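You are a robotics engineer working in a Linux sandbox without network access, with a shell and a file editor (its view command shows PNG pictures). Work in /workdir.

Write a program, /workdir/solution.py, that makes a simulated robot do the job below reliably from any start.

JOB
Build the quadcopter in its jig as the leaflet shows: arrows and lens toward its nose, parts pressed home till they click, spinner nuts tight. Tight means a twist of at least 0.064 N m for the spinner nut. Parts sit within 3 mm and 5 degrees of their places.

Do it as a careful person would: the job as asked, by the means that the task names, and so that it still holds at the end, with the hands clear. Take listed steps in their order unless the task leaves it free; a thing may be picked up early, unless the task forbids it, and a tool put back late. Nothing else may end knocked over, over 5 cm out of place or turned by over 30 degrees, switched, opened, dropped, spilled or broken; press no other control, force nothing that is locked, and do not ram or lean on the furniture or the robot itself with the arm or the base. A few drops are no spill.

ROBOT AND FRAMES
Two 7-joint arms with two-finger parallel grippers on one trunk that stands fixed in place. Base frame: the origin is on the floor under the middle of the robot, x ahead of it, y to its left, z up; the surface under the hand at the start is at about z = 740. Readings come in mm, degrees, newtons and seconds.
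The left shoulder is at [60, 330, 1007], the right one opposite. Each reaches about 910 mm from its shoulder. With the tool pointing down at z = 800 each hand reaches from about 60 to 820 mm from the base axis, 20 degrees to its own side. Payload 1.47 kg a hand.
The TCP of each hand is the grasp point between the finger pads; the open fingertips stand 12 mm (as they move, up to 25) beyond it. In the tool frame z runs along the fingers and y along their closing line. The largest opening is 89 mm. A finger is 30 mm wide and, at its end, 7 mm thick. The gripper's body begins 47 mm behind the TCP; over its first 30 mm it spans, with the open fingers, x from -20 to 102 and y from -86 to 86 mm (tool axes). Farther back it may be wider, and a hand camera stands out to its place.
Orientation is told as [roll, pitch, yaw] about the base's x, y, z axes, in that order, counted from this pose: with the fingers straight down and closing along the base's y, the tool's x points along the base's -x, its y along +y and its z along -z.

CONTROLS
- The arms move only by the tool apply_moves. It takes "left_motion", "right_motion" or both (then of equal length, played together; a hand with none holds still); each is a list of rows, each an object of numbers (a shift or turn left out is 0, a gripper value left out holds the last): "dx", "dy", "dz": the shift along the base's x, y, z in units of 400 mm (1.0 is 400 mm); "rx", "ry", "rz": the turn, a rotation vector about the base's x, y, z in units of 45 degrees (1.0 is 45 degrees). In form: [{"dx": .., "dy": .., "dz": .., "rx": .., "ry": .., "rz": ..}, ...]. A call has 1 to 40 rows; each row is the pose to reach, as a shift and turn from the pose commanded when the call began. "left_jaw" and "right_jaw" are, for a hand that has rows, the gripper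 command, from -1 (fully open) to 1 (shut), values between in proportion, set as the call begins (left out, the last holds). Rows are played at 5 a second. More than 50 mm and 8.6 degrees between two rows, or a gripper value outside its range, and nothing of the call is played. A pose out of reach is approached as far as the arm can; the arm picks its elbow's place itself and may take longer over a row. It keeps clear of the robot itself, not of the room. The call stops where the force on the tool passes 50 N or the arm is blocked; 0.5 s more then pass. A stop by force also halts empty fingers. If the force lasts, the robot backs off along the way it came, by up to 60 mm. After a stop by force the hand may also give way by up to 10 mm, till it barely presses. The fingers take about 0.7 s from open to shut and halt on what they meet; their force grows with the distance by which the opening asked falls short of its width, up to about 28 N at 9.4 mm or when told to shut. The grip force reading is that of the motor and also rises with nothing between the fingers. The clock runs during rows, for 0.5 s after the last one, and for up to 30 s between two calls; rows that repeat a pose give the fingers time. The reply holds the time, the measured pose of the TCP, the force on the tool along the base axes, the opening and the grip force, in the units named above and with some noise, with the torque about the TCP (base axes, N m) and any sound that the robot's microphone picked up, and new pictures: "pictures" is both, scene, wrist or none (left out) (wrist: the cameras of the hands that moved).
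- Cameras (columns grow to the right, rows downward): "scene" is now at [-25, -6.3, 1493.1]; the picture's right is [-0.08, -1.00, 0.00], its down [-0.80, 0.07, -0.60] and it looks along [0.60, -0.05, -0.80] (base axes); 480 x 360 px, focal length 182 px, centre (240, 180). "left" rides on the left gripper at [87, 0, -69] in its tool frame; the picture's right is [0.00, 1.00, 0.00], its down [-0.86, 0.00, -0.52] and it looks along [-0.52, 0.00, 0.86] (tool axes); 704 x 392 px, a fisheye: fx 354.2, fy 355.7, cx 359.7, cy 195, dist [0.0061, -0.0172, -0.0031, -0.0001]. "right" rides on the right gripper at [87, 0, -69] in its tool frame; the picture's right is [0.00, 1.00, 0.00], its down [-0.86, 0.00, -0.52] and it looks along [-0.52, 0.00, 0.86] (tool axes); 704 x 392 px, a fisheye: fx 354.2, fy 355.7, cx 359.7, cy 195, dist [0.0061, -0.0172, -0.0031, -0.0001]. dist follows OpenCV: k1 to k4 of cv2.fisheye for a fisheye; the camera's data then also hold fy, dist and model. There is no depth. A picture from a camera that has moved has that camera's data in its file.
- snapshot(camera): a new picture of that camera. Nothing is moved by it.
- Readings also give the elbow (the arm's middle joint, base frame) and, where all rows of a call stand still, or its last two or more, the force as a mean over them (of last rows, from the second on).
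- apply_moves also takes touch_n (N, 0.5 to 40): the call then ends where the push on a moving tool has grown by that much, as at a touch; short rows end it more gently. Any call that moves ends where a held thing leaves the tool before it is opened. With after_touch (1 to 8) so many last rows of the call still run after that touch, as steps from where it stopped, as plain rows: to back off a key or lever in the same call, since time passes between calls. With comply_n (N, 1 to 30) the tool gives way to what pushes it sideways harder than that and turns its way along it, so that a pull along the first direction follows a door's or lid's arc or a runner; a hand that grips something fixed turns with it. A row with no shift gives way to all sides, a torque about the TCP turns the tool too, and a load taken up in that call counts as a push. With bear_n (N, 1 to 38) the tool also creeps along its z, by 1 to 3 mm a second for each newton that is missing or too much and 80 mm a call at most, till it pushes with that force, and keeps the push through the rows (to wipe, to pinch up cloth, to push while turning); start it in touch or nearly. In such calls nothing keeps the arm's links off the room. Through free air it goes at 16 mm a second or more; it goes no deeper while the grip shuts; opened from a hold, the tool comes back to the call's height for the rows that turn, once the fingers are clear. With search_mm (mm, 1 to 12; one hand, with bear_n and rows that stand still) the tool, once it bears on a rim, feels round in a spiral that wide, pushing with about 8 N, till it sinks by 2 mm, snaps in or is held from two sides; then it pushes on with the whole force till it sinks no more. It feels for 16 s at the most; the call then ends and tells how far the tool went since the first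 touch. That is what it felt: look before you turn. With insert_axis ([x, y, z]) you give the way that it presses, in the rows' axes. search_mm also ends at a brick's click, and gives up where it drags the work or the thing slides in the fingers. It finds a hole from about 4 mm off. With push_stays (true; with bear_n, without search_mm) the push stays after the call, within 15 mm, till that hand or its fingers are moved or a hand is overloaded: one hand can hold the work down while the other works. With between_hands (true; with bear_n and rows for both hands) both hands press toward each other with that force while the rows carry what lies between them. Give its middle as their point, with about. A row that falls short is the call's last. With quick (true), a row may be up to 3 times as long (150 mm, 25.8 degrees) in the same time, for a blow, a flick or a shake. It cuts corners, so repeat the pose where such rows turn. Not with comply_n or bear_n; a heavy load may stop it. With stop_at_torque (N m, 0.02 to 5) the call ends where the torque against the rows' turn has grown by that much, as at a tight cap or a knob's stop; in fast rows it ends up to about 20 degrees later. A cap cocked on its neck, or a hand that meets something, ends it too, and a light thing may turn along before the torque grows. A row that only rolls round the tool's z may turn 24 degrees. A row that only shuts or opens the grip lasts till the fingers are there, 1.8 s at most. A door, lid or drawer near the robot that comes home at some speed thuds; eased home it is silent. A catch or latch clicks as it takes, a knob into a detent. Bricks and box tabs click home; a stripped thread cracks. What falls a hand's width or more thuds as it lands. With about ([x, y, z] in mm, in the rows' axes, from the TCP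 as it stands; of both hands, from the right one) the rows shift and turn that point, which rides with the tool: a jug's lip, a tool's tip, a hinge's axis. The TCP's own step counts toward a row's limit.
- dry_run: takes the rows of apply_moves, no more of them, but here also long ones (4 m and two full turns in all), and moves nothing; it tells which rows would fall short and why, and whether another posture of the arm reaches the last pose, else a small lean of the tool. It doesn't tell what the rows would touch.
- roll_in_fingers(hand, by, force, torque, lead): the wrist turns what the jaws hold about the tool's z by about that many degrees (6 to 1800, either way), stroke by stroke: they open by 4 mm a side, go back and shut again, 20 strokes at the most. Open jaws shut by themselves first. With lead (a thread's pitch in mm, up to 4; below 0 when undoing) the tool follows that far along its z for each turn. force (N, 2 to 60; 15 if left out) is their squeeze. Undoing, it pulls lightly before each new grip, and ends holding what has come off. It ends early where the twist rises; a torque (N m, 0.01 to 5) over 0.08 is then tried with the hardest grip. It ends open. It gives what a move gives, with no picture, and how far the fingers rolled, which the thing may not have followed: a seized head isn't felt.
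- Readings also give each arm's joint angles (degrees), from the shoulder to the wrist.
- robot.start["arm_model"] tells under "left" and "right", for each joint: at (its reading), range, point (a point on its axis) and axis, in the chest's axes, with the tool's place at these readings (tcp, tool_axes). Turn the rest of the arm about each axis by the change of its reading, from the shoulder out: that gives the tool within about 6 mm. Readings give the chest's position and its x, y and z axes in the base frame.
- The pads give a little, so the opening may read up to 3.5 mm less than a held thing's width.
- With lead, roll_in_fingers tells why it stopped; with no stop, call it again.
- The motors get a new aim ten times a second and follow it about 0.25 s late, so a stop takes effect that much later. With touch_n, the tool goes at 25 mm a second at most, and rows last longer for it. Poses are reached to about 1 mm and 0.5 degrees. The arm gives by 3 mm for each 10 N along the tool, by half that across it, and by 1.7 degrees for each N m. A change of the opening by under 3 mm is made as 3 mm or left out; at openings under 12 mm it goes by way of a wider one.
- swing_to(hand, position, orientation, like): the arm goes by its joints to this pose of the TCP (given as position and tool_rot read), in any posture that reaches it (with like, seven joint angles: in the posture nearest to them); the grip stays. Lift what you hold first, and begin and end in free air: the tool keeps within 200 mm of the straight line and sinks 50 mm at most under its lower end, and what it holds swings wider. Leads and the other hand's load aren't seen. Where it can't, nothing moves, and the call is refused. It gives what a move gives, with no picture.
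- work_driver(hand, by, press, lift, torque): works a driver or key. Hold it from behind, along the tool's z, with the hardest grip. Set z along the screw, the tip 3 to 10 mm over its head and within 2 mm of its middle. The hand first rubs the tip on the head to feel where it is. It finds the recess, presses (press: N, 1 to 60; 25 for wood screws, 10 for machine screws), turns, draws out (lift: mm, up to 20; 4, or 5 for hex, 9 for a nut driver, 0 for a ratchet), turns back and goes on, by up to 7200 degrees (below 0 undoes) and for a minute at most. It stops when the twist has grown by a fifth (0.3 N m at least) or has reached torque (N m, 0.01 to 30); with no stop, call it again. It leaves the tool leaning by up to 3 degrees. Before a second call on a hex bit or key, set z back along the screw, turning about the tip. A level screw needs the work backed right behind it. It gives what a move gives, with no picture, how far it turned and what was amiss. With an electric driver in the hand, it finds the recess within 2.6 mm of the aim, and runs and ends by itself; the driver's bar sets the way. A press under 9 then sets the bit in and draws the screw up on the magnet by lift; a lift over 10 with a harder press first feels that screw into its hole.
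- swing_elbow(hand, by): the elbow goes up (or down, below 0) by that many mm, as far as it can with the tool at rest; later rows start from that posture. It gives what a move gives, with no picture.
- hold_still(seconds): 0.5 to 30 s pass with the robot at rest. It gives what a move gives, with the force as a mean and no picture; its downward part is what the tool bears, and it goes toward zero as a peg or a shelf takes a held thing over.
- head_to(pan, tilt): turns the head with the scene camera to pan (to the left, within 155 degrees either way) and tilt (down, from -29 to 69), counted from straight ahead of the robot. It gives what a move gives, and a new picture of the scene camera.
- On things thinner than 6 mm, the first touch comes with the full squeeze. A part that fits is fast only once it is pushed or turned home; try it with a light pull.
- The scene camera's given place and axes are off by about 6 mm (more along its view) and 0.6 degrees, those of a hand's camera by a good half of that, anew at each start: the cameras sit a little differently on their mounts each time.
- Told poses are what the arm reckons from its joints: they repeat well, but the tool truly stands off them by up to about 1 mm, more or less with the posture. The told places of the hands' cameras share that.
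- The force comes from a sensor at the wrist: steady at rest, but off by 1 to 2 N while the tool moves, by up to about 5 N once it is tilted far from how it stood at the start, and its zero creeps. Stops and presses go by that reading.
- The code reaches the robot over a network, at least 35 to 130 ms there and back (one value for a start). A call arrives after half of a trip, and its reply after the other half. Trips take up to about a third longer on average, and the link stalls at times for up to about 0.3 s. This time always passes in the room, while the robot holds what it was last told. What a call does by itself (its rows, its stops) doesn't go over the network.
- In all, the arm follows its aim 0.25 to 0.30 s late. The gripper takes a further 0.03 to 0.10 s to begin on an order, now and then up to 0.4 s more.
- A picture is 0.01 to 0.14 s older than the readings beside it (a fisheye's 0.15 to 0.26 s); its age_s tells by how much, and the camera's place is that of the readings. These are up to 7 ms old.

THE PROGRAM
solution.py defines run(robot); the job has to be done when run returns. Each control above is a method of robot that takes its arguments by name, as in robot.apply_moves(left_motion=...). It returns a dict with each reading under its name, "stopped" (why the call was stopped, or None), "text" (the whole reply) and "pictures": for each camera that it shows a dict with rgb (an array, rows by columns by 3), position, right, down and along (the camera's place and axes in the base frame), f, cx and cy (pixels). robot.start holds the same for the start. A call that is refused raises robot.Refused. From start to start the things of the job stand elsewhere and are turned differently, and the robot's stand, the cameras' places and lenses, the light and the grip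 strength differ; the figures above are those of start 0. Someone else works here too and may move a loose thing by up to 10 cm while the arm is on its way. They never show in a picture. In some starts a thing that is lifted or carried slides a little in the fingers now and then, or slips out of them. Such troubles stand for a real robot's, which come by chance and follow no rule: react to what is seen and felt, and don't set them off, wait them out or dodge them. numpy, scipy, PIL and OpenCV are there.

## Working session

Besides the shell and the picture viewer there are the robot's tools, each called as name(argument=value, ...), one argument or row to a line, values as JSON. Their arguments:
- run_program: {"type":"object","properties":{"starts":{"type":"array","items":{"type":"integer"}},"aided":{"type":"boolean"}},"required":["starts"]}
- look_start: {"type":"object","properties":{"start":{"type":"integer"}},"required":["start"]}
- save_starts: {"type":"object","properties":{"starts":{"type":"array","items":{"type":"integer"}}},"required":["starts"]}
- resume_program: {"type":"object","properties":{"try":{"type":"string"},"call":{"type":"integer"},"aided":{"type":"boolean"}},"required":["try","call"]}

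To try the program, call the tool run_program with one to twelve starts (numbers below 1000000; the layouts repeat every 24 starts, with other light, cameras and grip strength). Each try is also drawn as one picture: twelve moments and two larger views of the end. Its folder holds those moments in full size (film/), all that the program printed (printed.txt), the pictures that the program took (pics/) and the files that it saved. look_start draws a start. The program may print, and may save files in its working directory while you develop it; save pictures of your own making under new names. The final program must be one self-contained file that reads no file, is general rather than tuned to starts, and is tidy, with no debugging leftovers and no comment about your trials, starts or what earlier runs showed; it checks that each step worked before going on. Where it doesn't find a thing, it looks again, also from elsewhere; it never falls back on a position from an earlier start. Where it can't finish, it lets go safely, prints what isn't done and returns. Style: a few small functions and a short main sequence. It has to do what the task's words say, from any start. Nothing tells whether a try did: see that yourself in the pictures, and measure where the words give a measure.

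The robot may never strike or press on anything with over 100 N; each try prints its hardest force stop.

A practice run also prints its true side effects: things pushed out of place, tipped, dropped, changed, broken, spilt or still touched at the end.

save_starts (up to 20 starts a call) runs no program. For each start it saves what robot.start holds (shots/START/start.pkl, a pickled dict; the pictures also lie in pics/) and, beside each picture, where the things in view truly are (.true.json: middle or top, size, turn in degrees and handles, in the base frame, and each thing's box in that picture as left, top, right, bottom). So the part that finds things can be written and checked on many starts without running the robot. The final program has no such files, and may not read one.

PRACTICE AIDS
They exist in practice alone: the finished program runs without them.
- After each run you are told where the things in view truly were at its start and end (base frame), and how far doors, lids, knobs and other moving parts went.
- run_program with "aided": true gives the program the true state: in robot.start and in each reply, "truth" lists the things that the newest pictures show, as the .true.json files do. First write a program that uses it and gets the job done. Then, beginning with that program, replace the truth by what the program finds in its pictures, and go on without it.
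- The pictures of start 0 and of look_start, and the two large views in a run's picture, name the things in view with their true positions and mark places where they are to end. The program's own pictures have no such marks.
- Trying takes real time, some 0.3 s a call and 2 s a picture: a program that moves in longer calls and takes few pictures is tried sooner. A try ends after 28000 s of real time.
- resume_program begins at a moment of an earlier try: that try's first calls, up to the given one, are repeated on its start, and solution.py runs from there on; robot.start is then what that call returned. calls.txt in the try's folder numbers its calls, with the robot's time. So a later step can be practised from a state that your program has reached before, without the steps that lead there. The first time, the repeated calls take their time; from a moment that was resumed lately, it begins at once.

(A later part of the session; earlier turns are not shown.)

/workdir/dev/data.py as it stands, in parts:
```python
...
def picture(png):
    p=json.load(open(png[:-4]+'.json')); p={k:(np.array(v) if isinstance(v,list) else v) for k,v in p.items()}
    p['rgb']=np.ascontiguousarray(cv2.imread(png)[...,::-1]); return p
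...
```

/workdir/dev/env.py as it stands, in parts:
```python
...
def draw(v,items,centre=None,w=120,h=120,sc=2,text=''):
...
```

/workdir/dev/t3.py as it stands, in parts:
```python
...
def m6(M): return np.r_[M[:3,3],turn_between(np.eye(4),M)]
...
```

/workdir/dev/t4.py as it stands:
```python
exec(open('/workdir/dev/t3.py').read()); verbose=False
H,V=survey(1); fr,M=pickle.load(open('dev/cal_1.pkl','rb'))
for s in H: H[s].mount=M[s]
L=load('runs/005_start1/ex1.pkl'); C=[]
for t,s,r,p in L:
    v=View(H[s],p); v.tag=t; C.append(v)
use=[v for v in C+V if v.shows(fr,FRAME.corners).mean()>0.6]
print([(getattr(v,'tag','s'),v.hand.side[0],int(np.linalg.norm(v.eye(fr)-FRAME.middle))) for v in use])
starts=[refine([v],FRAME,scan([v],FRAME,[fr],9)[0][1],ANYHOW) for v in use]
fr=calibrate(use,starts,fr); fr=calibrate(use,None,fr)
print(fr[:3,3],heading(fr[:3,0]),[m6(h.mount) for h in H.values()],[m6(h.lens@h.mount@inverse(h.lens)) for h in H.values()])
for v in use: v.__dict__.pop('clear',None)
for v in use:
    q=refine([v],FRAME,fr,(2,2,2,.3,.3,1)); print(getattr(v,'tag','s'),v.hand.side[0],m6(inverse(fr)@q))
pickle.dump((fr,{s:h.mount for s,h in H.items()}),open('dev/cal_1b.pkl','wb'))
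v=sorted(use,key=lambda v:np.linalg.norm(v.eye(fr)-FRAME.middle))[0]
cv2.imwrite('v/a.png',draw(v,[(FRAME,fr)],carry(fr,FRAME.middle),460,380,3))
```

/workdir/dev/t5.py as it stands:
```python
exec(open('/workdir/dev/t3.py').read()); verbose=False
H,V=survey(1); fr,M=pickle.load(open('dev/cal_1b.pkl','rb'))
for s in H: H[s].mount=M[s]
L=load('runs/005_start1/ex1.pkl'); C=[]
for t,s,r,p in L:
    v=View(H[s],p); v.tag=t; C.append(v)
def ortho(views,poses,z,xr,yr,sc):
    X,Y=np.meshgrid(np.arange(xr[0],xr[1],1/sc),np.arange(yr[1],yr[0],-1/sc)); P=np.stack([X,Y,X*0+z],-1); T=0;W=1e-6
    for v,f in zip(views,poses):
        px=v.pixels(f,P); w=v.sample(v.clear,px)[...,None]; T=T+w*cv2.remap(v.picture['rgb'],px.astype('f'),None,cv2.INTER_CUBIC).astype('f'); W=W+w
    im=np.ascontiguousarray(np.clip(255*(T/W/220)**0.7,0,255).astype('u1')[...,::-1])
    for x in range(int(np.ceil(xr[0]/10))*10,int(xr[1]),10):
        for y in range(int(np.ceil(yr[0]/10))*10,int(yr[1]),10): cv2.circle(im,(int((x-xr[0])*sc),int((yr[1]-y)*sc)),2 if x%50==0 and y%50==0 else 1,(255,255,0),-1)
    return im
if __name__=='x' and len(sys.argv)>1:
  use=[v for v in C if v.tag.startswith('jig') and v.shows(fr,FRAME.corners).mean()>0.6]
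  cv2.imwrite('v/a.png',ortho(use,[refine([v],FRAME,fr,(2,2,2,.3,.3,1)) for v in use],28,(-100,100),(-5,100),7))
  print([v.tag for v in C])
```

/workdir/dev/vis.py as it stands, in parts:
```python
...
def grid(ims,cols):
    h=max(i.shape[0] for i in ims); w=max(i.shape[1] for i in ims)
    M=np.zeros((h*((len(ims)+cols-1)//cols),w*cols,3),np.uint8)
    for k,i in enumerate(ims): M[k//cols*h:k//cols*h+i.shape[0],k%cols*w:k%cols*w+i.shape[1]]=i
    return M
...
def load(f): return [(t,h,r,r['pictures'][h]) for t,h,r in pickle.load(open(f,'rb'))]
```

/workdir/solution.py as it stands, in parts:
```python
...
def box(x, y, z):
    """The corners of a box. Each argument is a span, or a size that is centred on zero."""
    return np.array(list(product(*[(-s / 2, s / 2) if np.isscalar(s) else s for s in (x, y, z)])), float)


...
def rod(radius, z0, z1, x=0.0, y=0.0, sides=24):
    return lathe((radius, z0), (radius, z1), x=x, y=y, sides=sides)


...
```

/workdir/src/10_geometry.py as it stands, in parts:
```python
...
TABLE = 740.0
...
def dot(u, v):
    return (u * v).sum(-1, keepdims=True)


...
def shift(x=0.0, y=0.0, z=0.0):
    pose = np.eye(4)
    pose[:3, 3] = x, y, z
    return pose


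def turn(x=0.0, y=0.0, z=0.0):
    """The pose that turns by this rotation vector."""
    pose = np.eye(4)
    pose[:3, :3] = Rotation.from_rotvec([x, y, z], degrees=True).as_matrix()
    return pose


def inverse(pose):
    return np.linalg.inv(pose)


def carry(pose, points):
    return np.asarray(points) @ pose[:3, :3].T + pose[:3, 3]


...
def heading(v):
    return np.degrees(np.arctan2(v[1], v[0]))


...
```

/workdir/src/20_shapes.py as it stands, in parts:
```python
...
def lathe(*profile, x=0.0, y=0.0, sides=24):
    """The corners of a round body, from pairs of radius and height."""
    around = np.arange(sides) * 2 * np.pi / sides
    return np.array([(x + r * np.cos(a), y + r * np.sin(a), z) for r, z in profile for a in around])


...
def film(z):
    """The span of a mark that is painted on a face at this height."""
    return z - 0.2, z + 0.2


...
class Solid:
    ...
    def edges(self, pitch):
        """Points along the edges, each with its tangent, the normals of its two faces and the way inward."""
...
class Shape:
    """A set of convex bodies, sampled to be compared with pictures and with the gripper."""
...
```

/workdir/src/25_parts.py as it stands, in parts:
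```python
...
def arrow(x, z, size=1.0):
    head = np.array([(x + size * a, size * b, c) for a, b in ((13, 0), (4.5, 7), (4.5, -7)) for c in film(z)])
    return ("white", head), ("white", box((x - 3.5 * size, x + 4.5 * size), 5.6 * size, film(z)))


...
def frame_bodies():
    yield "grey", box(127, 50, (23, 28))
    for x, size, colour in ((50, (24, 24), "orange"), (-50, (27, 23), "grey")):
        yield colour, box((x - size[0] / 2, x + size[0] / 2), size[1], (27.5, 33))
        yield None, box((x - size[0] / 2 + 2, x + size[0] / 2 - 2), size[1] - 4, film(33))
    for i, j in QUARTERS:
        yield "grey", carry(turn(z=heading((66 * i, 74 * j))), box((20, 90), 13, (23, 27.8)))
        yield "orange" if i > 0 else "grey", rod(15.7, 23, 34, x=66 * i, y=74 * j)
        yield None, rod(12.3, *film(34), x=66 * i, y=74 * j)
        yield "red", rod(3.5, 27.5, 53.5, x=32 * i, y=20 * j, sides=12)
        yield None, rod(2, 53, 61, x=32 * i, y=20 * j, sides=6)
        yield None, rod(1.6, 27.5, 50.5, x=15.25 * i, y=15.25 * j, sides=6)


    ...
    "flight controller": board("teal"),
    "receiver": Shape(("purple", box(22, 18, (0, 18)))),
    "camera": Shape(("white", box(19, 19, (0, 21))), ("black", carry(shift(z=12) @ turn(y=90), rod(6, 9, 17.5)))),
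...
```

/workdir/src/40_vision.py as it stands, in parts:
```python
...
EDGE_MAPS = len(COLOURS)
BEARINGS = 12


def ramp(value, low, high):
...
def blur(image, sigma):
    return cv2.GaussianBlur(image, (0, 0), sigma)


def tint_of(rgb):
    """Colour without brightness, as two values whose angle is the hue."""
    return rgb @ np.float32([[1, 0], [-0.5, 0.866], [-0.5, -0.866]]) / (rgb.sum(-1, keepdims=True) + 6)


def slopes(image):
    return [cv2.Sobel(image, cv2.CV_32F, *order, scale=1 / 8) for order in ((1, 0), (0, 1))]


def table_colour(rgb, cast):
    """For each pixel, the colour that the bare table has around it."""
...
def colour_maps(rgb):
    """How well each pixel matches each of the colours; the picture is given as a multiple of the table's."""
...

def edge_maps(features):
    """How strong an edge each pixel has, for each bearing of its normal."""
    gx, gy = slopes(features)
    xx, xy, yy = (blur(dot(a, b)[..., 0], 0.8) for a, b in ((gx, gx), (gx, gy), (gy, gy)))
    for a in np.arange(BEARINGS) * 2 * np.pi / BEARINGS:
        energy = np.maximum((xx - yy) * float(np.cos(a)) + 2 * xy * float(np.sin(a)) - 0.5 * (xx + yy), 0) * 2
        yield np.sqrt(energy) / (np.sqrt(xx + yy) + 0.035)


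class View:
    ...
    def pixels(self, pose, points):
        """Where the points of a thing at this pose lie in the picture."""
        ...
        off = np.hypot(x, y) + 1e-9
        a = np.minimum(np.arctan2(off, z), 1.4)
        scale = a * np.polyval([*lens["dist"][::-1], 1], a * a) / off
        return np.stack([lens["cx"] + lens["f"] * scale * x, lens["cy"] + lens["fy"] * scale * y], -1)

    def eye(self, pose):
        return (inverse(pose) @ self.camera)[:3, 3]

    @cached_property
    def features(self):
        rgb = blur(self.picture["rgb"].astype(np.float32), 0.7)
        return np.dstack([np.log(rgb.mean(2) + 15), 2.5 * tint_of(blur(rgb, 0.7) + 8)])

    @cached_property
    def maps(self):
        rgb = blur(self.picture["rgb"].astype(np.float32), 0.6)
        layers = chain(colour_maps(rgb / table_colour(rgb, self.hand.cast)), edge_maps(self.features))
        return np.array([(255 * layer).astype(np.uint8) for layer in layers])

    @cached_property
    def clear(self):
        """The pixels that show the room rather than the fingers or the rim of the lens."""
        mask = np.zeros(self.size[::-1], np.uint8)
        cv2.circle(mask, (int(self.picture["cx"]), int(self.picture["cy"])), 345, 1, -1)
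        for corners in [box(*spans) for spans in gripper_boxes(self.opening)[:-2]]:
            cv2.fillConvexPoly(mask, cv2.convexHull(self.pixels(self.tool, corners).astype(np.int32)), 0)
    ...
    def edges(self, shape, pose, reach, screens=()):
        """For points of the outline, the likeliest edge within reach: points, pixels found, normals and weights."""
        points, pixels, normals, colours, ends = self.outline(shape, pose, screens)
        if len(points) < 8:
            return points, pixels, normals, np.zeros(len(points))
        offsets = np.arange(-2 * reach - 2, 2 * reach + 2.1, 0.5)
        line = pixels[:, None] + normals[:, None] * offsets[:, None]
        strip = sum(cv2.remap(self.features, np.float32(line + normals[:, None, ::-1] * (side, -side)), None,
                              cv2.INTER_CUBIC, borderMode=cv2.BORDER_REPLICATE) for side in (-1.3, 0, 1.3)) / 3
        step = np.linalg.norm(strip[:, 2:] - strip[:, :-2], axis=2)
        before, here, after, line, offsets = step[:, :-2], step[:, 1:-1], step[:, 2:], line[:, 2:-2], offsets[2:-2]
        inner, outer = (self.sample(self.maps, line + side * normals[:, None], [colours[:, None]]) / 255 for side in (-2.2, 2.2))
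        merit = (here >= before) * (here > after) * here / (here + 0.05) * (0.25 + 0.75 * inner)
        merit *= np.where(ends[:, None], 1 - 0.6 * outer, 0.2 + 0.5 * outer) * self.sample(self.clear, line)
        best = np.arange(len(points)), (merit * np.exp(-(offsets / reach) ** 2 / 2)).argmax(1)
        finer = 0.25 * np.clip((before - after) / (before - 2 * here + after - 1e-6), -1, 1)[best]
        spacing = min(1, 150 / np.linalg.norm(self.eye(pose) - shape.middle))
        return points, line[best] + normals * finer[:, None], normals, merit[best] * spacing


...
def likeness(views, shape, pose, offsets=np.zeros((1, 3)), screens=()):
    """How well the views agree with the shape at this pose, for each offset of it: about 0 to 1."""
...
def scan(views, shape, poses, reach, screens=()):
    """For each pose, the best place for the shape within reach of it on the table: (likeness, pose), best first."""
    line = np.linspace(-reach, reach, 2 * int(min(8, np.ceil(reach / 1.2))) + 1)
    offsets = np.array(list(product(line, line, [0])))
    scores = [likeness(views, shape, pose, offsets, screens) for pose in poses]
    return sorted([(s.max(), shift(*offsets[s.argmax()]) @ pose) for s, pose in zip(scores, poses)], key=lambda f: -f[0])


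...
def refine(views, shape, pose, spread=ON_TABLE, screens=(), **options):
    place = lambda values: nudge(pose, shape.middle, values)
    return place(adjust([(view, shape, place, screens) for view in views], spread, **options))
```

View /workdir/v/a.png

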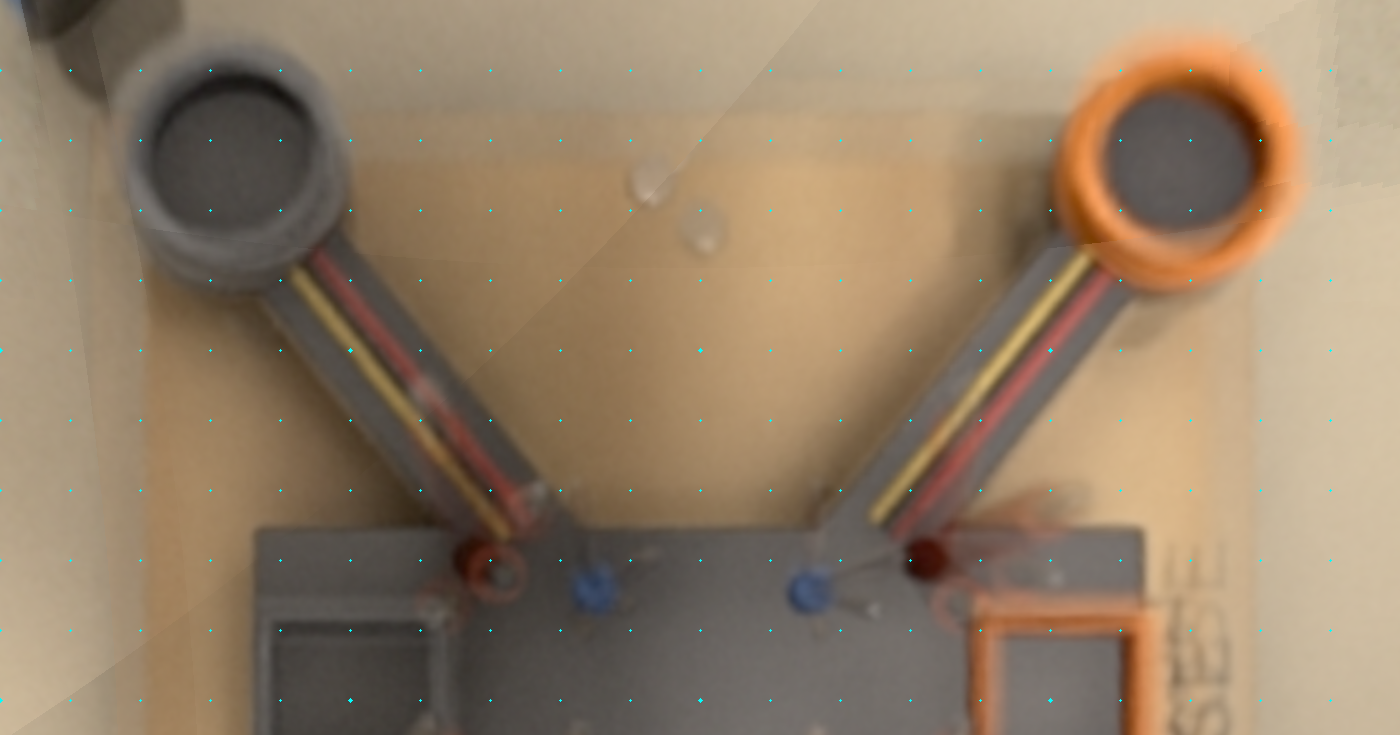

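```bash
cd /workdir; rm -f v/a.png; python - <<'E'
s=open('src/25_parts.py').read()
s=s.replace('carry(turn(z=heading((66 * i, 74 * j))), box((20, 90), 13, (23, 27.8)))','carry(shift(20 * i, 18 * j) @ turn(z=heading((46 * i, 56 * j))), box((0, 62), 13, (23, 27.8)))')
open('src/25_parts.py','w').write(s)
E
python dev/t4.py | head -9 | tail -8; rm -f v/a.png
python - <<'E'
import json
for t in json.load(open('/workdir/shots/1/pics/000_scene.true.json'))['things']: print(t['name'],t['centre'],t['size'],t['yaw'],t['tilt'])
E
```

```text
[664.74 -30.15 740.  ] -179.94784736764 [array([-1.98, -0.29, -9.11,  0.01, -0.72, -0.07]), array([-5.22,  2.94,  4.13, -0.39,  0.29, -0.04])] [array([ 4.98, -3.24, -7.63,  0.65,  0.01,  0.32]), array([-5.13, -4.67,  1.42, -0.23, -0.39, -0.18])]
jig_-90 l [ 0.52 -0.28  0.24 -0.17  0.06  0.07]
jig_180 l [ 0.38  0.17 -0.02  0.08  0.12 -0.01]
jig_90 l [ 0.34  0.02 -0.16  0.23  0.01 -0.07]
deck_0 l [ 0.3   0.53 -0.4   0.13 -0.25 -0.02]
cam_180 l [ 1.42  2.31 -1.4  -0.27  0.14  0.01]
jig_-90 r [-0.45  0.11  0.1  -0.08  0.12  0.03]
jig_180 r [-0.37  0.16 -0.34  0.05 -0.03 -0.03]
green propeller [579.0, -243.0, 753.0] [89.0, 13.0, 8.0] -102.0 89
pink propeller [686.0, -240.0, 750.0] [89.0, 13.0, 8.0] -105.0 180
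green propeller [632.0, -215.0, 750.0] [89.0, 13.0, 8.0] -91.0 0
pink propeller [710.0, -235.0, 760.0] [89.0, 13.0, 8.0] -85.0 0
speed controller [691.0, 248.0, 744.0] [40.0, 40.0, 8.0] -160.0 0
brushless motor [452.0, -98.0, 752.0] [24.0, 24.0, 36.0] 166.0 90
spinner nut [479.0, -322.0, 748.0] [16.0, 16.0, 19.0] -116.0 90
brushless motor [768.0, -407.0, 752.0] [24.0, 24.0, 36.0] -64.0 90
spinner nut [487.0, -185.0, 748.0] [16.0, 16.0, 19.0] -100.0 90
brushless motor [766.0, -157.0, 752.0] [24.0, 24.0, 36.0] -141.0 90
spinner nut [787.0, -335.0, 748.0] [16.0, 16.0, 19.0] -20.0 90
brushless motor [705.0, -390.0, 752.0] [24.0, 24.0, 36.0] 1.0 90
spinner nut [751.0, -283.0, 748.0] [16.0, 16.0, 19.0] -80.0 90
flight controller [412.0, 143.0, 744.0] [40.0, 40.0, 8.0] 38.0 0
nose camera [740.0, 131.0, 750.0] [19.0, 27.0, 21.0] -131.0 0
radio receiver [593.0, 260.0, 749.0] [18.0, 22.0, 18.0] -70.0 0
```

```bash
cd /workdir; rm -f v/a.png; cat > dev/t6.py <<'E'
import sys; A=sys.argv[1:]; sys.argv=sys.argv[:1]
exec(open('/workdir/dev/t5.py').read())
def rest(kind,R,z=TABLE):
    sh=SHAPES[kind]; c=carry(R,sh.corners); m=carry(R,sh.middle); return shift(-m[0],-m[1],z-c[:,2].min())@R
I=np.eye(4)
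T={'deck':('deck',616,140,I,750),'fc':('flight controller',412,143,I,740),'esc':('speed controller',691,248,I,740),'rx':('receiver',593,260,I,740),'cam':('camera',740,131,I,740),
 'bat':('battery',457,9,I,740),'motor':('motor',452,-98,turn(y=90),740),'nut':('nut',479,-322,turn(y=90),740),'puck':('puck',597,-333,I,740),'ant':('antenna',733,-335,turn(y=86),740),
 'prop1':('green propeller',579,-243,turn(x=90),746),'prop2':('green propeller',632,-215,I,746),'prop3':('pink propeller',710,-235,I,756)}
ims=[]; out={}
for tag in A:
    kind,x,y,R,z=T[tag]; sh=SHAPES[kind]; vs=[v for v in C if v.tag.startswith(tag+'_')]; t=time.time()
    f=scan(vs,sh,[shift(x,y)@turn(z=a)@rest(kind,R,z) for a in range(0,360,15)],8)
    p=refine(vs,sh,f[0][1]); q=refine(vs,sh,p,ANYHOW)
    print(tag,np.array([s for s,_ in f[:5]]),carry(p,sh.middle),round(heading(p[:3,0]+p[:3,2]),1),likeness(vs,sh,p),m6(inverse(p)@q),round(time.time()-t,1)); out[tag]=p
    w=int(sh.radius*3.6+20)
    ims+=[draw(v,[(sh,p)],carry(p,sh.middle),w,w,340/w,v.tag) for v in (vs+vs)[:4]]
cv2.imwrite('v/a.png',grid(ims,4))
E
python dev/t6.py rx cam puck nut
```

```text
rx [0.7  0.68 0.61 0.59 0.49] [592.58 259.64 749.  ] 20.0 [0.75] [ 0.14  0.15 -1.25  0.59 -0.67 -0.02] 0.4
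cam [0.56 0.44 0.41 0.4  0.4 ] [739.54 131.13 750.5 ] 139.7 [0.61] [-0.22  1.8  -0.64  5.14  0.99 -1.41] 0.3
puck [0.53 0.53 0.53 0.53 0.53] [ 597.19 -333.57  748.1 ] 107.6 [0.56] [-0.08  0.2  -0.5   0.32  0.6   0.22] 0.4
nut [0.59 0.52 0.44 0.44 0.43] [ 478.93 -322.41  747.8 ] -115.8 [0.59] [ 0.25  0.05 -0.1   0.46  1.44 -2.54] 0.7
```

View /workdir/v/a.png

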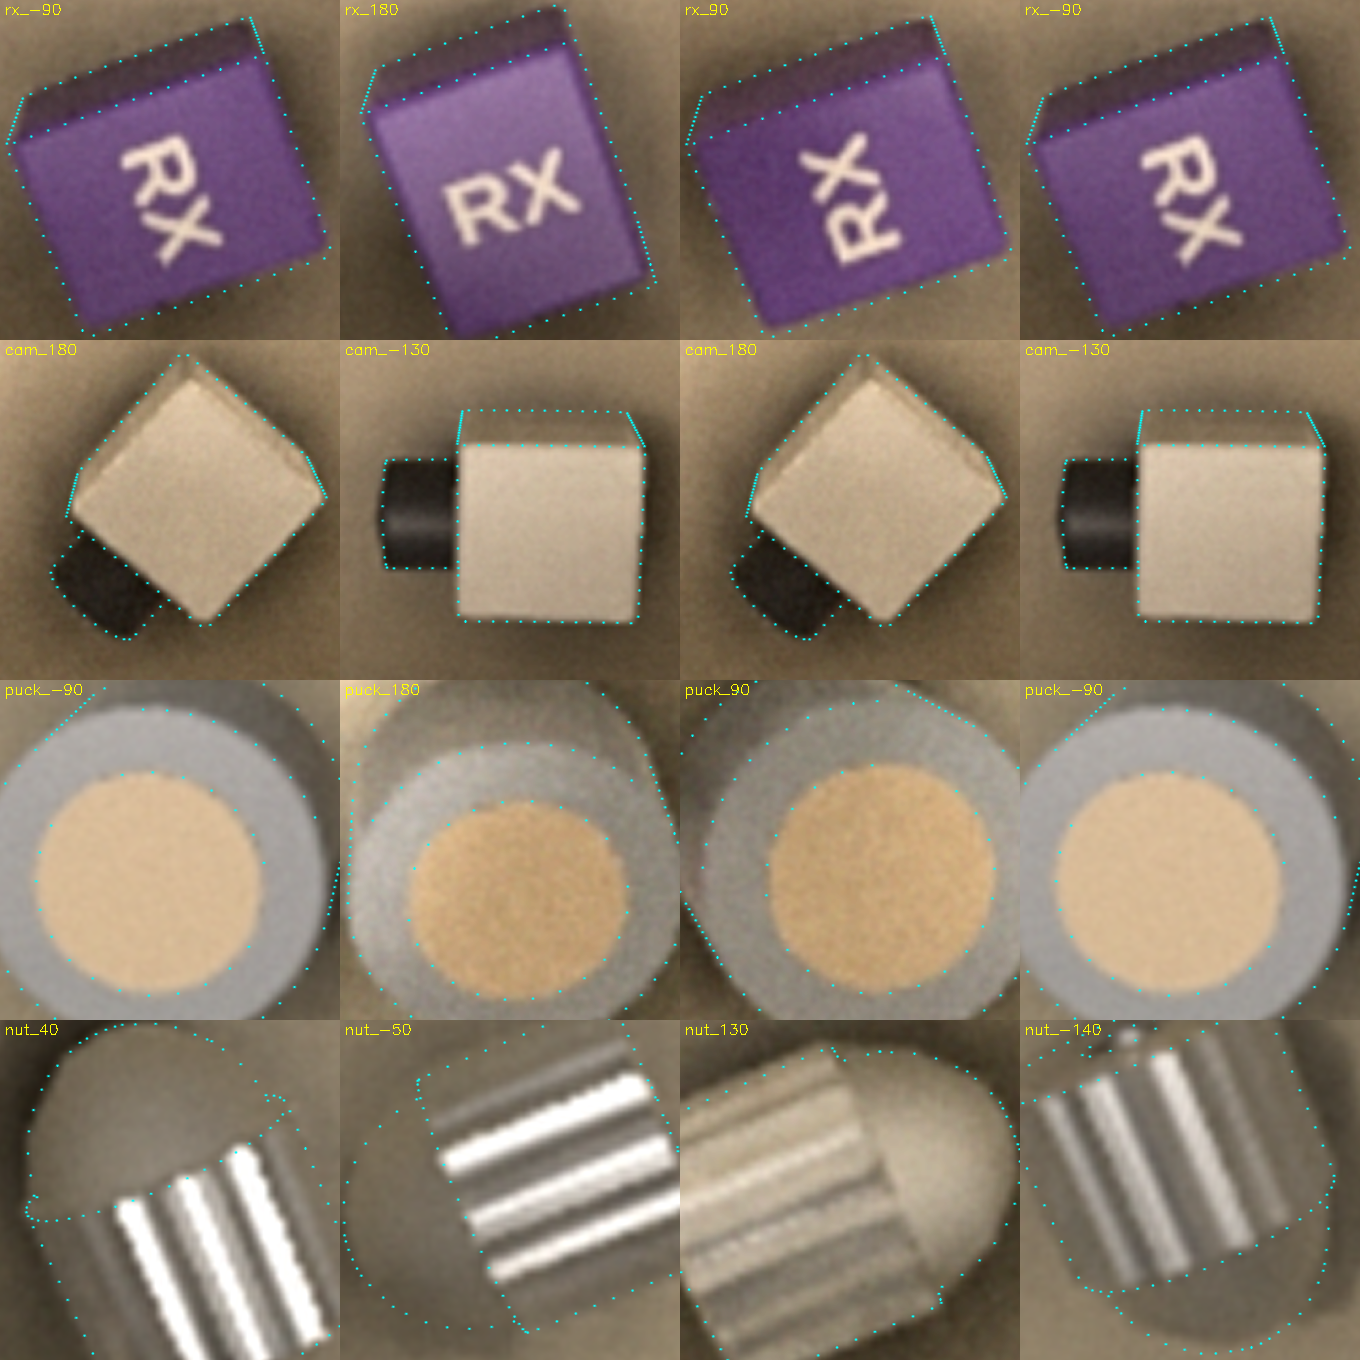

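```bash
cd /workdir; rm -f v/a.png; python - <<'E'
s=open('src/40_vision.py').read()
s=s.replace('''    @cached_property
    def features(self):
        rgb = blur(self.picture["rgb"].astype(np.float32), 0.7)
        return np.dstack([np.log(rgb.mean(2) + 15), 2.5 * tint_of(blur(rgb, 0.7) + 8)])

    @cached_property
    def maps(self):
        rgb = blur(self.picture["rgb"].astype(np.float32), 0.6)
        layers = chain(colour_maps(rgb / table_colour(rgb, self.hand.cast)), edge_maps(self.features))
''','''    @cached_property
    def rgb(self):
        return blur(self.picture["rgb"].astype(np.float32), 0.65)

    @cached_property
    def maps(self):
        layers = chain(colour_maps(self.rgb / table_colour(self.rgb, self.hand.cast)), edge_maps(self.rgb))
''')
s=s.replace('''def edge_maps(features):
    """How strong an edge each pixel has, for each bearing of its normal."""
    gx, gy = slopes(features)
''','''def edge_maps(rgb):
    """How strong an edge each pixel has, for each bearing of its normal."""
    gx, gy = slopes(np.dstack([np.log(rgb.mean(2) + 15), 2.5 * tint_of(blur(rgb, 0.7) + 8)]))
''')
s=s.replace('''        strip = sum(cv2.remap(self.features, np.float32(line + normals[:, None, ::-1] * (side, -side)), None,
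                              cv2.INTER_CUBIC, borderMode=cv2.BORDER_REPLICATE) for side in (-1.3, 0, 1.3)) / 3
        step = np.linalg.norm(strip[:, 2:] - strip[:, :-2], axis=2)
''','''        strip = sum(cv2.remap(self.rgb, np.float32(line + normals[:, None, ::-1] * (side, -side)), None,
                              cv2.INTER_CUBIC, borderMode=cv2.BORDER_REPLICATE) for side in (-1.3, 0, 1.3)) / 3
        step = np.linalg.norm((strip[:, 2:] - strip[:, :-2]) @ np.c_[np.full(3, 0.33), 0.8 * CHROMA], axis=2)
        step /= strip.mean((1, 2))[:, None] + 15
''')
s=s.replace('''rgb @ np.float32([[1, 0], [-0.5, 0.866], [-0.5, -0.866]]) /''','''rgb @ CHROMA /''')
s=s.replace('''BEARINGS = 12
''','''BEARINGS = 12
CHROMA = np.float32([[1, 0], [-0.5, 0.866], [-0.5, -0.866]])
''')
open('src/40_vision.py','w').write(s)
s=open('src/25_parts.py').read()
s=s.replace('''Shape(("purple", box(22, 18, (0, 18))))''','''Shape(("purple", box(22, 18, (0, 18))), ("print", box(4.5, 9, film(18))))''').replace('"print"','"white"')
open('src/25_parts.py','w').write(s)
E
python dev/t4.py | head -9 | tail -8;python dev/t6.py rx cam puck nut; sed -i 's/w=int(sh.radius\*3.6+20)/w=int(sh.radius*4.6+25)/' dev/t6.py; python dev/t6.py deck bat ant motor
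```

```text
[664.63 -30.08 740.16] -179.9414250409247 [array([-2.01, -0.03, -9.  ,  0.06, -0.72, -0.07]), array([-5.25,  3.14,  4.1 , -0.35,  0.29, -0.07])] [array([ 4.75, -3.27, -7.61,  0.65,  0.06,  0.31]), array([-5.22, -4.67,  1.35, -0.21, -0.35, -0.21])]
jig_-90 l [ 0.47 -0.13  0.14 -0.1  -0.02  0.01]
jig_180 l [ 0.46  0.18 -0.04  0.    0.19 -0.03]
jig_90 l [ 0.24 -0.02 -0.18  0.15  0.05 -0.06]
deck_0 l [ 0.04  0.51 -0.52  0.12 -0.19  0.01]
cam_180 l [ 1.24  1.95 -1.23 -0.05 -0.03  0.04]
jig_-90 r [-0.56  0.09  0.12  0.03  0.09  0.02]
jig_180 r [-0.46  0.09 -0.14  0.05 -0.03  0.  ]
rx [0.69 0.68 0.62 0.6  0.46] [592.56 259.66 749.1 ] 20.0 [0.75] [-0.05  0.21 -0.94  0.78  0.15  0.08] 0.4
cam [0.57 0.44 0.4  0.4  0.4 ] [739.41 131.12 750.5 ] 139.8 [0.62] [ 0.39  2.17 -0.62  6.63 -1.01 -1.85] 0.3
puck [0.53 0.53 0.53 0.53 0.53] [ 597.17 -333.54  748.1 ] 107.3 [0.56] [-0.05  0.13 -0.43  0.06  0.39  0.6 ] 0.4
nut [0.59 0.52 0.44 0.44 0.44] [ 478.99 -322.38  747.8 ] -117.0 [0.6] [ 0.11 -0.04 -0.07 -0.11  1.44 -0.73] 0.7
deck [0.73 0.6  0.23 0.22 0.22] [615.61 139.9  755.6 ] -179.9 [0.72] [-0.15 -0.01 -0.45 -0.2  -0.4   0.01] 0.9
bat [0.56 0.56 0.45 0.44 0.34] [456.29   8.83 751.1 ] -70.9 [0.68] [ 0.39  0.18 -1.58  0.48 -0.24  0.39] 0.7
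ant [0.44 0.41 0.28 0.28 0.24] [ 733.71 -335.44  746.97] 143.1 [0.68] [-0.73 -0.15  0.05 -0.26  1.32  4.29] 0.5
motor [0.59 0.38 0.37 0.32 0.28] [452.01 -98.25 752.  ] -103.9 [0.6] [ 1.97  0.18  0.51  0.31 -4.21  2.33] 0.7
```

View /workdir/v/a.png

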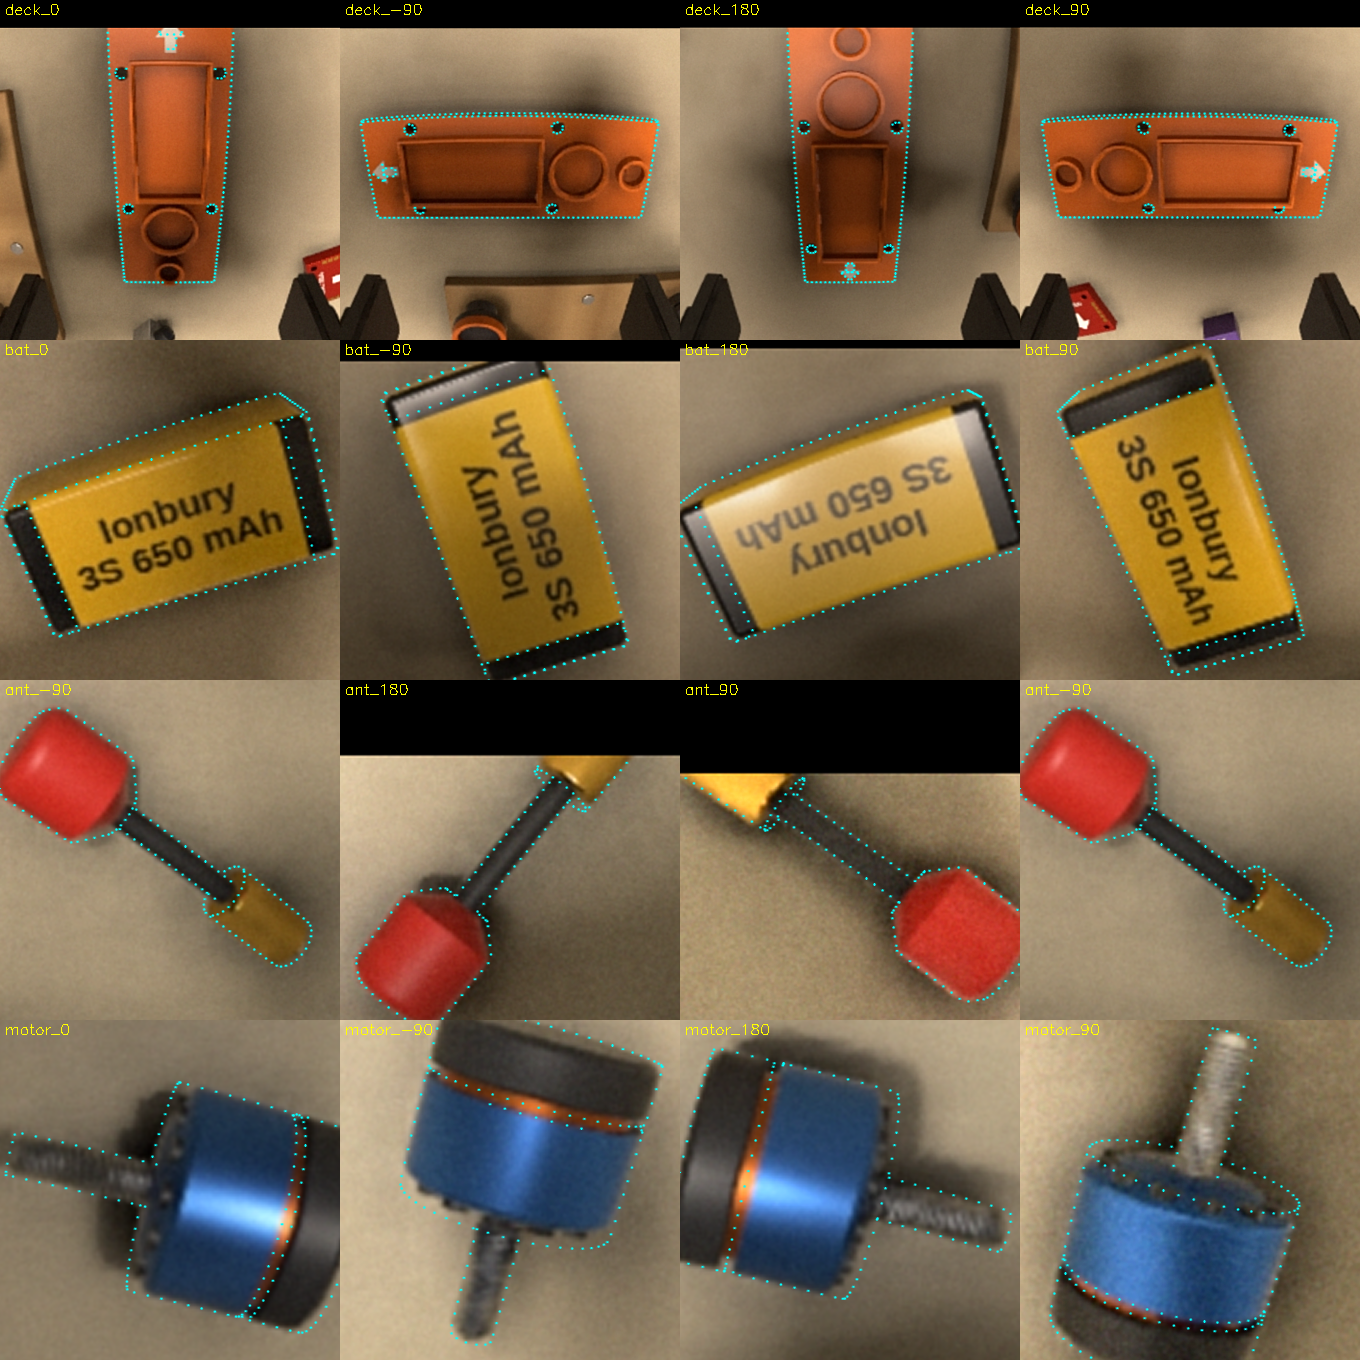

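```bash
cd /workdir; rm -f v/a.png; python dev/t6.py prop1 prop2 prop3 fc
```

```text
prop1 [0.4  0.4  0.2  0.19 0.19] [ 579.6  -243.53  752.5 ] -148.6 [0.41] [-0.29  0.86 -0.04  1.35  0.56  0.84] 0.6
prop2 [0.7  0.7  0.26 0.26 0.24] [ 632.32 -215.57  750.2 ] -90.4 [0.75] [-0.04 -0.06  0.45 -1.54 -0.12 -0.15] 0.5
prop3 [0.46 0.46 0.32 0.32 0.21] [ 710.58 -234.9   760.2 ] -85.9 [0.68] [ 0.13  0.25  1.06  3.91  0.88 -0.08] 0.5
fc [0.02 0.02 0.02 0.02 0.02] [409.71 140.55 744.2 ] -89.2 [0.02] [ 0.18  0.13 -0.32  0.6  -0.05  0.85] 0.6
```

View /workdir/v/a.png

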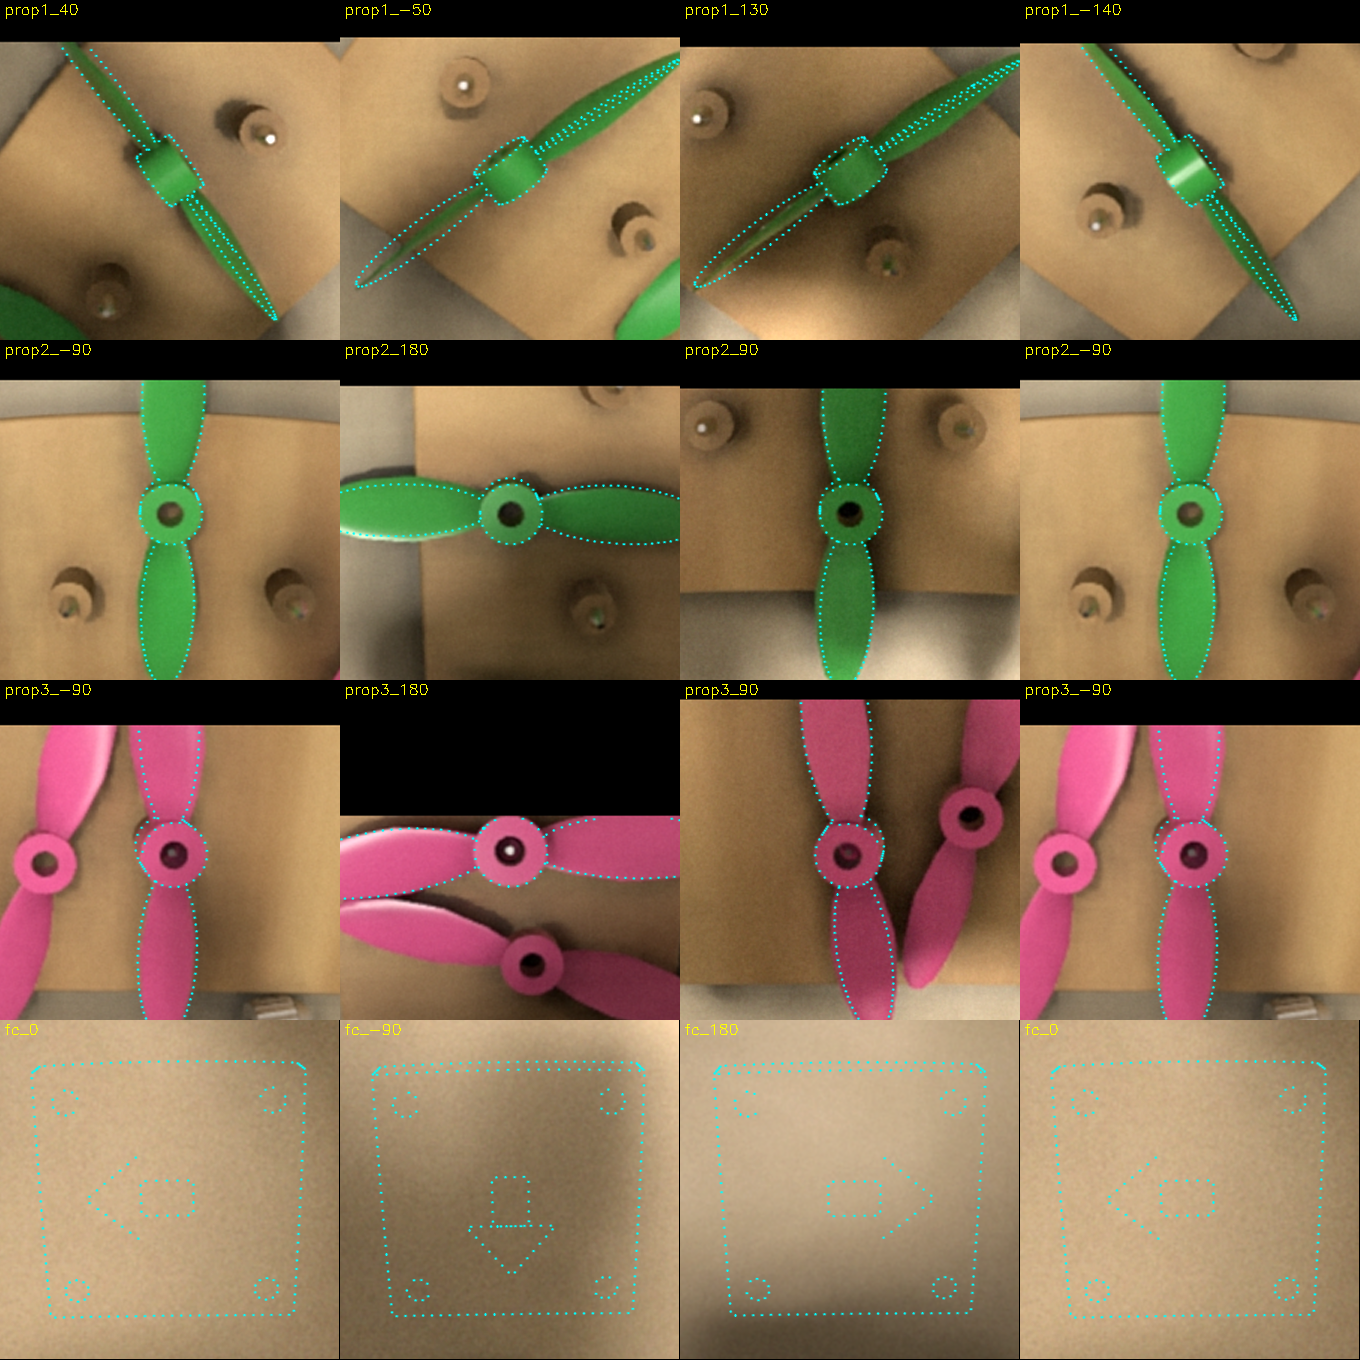

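```bash
cd /workdir; rm -f v/a.png; cat > dev/t7.py <<'E'
import sys; A=sys.argv[1:]; sys.argv=sys.argv[:1]
exec(open('/workdir/dev/t6.py').read().split('ims=[]')[0].split('\n',1)[1])
def prop(colour,d):
    oval = lathe(*[(np.sin(a), np.cos(a)) for a in np.linspace(0.2, np.pi - 0.2, 9)], sides=8)[:, ::-1] * (d[0], d[1], d[2])
    blades = [(colour, carry(turn(z=side) @ shift(d[3], 0, 4) @ turn(x=d[4]*5), oval)) for side in (0, 180)]
    return Shape((colour, rod(d[5], 0, 8)), *[(None, rod(2.8, *film(z), sides=10)) for z in (0, 8)], *blades)
M={'prop1':(lambda d:prop('green',d),[20,7,1,24.5,3,6.5]),'prop2':(lambda d:prop('green',d),[20,7,1,24.5,3,6.5]),'prop3':(lambda d:prop('pink',d),[20,7,1,24.5,-3,6.5]),
 'motor':(lambda d:Shape(("black", rod(d[0], 0, d[1])), ("blue", rod(d[2], d[3], d[4])), (None, rod(11.5, 5, 9)),(None, rod(10.5, 15, 20)),("silver", rod(d[5], 19.5, 36, sides=12))),[12,6.5,11.7,7.7,18.3,2.5]),
 'ant':(lambda d:Shape(("yellow", rod(d[0], 0, d[1])), ("black", rod(d[2], 14, 42, sides=12)),("red", lathe((d[3], d[4]), (d[5], d[6]), (d[5], 56), (6, d[7])))),[4.8,16.5,2,3,40,7.8,43.5,58]),
 'bat':(lambda d:Shape(("yellow", box(d[0], d[1], (0, d[2]))), *[("black", box(x, d[1]-.4, film(d[2]))) for x in ((-d[0]/2+.2, -d[3]), (d[3], d[0]/2-.2))],pitch=2),[58,28,22,23.5]),
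 'rx':(lambda d:Shape(("purple", box(d[0], d[1], (0, d[2])))),[22,18,18]),
 'esc':(lambda d:Shape(("red", box(d[0], d[1], (0, d[2]))), *arrow(d[3], d[2],d[4]/5), *[("black", rod(d[5], *film(d[2]), x=15.25 * i, y=15.25 * j, sides=10)) for i, j in QUARTERS]),[40,40,8,0,5,2]),
 'puck':(lambda d:Shape(("grey", rod(d[0], 0, d[1])), ("wood", rod(d[2], *film(d[1])))),[11,16,7.2]),
 'cam':(lambda d:Shape(("white", box(d[0], d[0], (0, d[1]))), ("black", carry(shift(z=d[2]) @ turn(y=90), rod(d[3], 9, d[4])))),[19,21,12,6,17.5]),
}
def cost(vs,sh,p):
    s=n=0
    for v in vs:
        pts,px,nr,w=v.edges(sh,p,2); r=dot(v.pixels(p,pts)-px,nr)[:,0]; s+=(w*r*r/(r*r+1.5)).sum(); n+=w.sum()
    return s/n
for tag in A:
    kind,x,y,R,z=T[tag]; f,d=M[tag]; d=np.array(d,float); sh=f(d); vs=[v for v in C if v.tag.startswith(tag+'_')]
    p=scan(vs,sh,[shift(x,y)@turn(z=a)@rest(kind,R,z) for a in range(0,360,15)],8)[0][1]; p=refine(vs,sh,p); c0=cost(vs,sh,p)
    for it in range(4):
        for k in range(len(d)):
            o=np.linspace(-.6,.6,7)*(1 if it<2 else .6); cs=[cost(vs,f(d+np.eye(len(d))[k]*e),p) for e in o]; d[k]+=o[np.argmin(np.array(cs)+abs(o)*.002)]
        sh=f(d); p=refine(vs,sh,p,reaches=(2,1))
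    print(tag,d,round(c0,3),round(cost(vs,sh,p),3),likeness(vs,sh,p))
E
python dev/t7.py prop1 prop2 prop3 motor ant bat rx esc puck cam
```

```text
prop1 [20.4   6.68  1.4  24.5   3.    6.3 ] 0.427 0.404 [0.7]
prop2 [20.96  6.8   0.8  24.18  3.24  6.5 ] 0.28 0.23 [0.82]
prop3 [21.04  6.8   0.8  24.18 -3.12  6.62] 0.243 0.177 [0.78]
motor [10.32  6.7  11.9   7.5  18.1   2.18] 0.371 0.218 [0.69]
ant [ 4.92 15.7   2.08  2.8  40.12  8.   44.06 58.  ] 0.293 0.214 [0.75]
bat [57.4  27.52 21.16 23.42] 0.406 0.152 [0.75]
rx [21.6 17.4 17.6] 0.279 0.119 [0.75]
esc [39.8  39.52  8.    0.4   5.    2.12] 0.214 0.154 [0.72]
puck [11.   15.48  7.2 ] 0.159 0.123 [0.56]
cam [18.72 20.44 12.52  6.   17.5 ] 0.157 0.086 [0.63]
```

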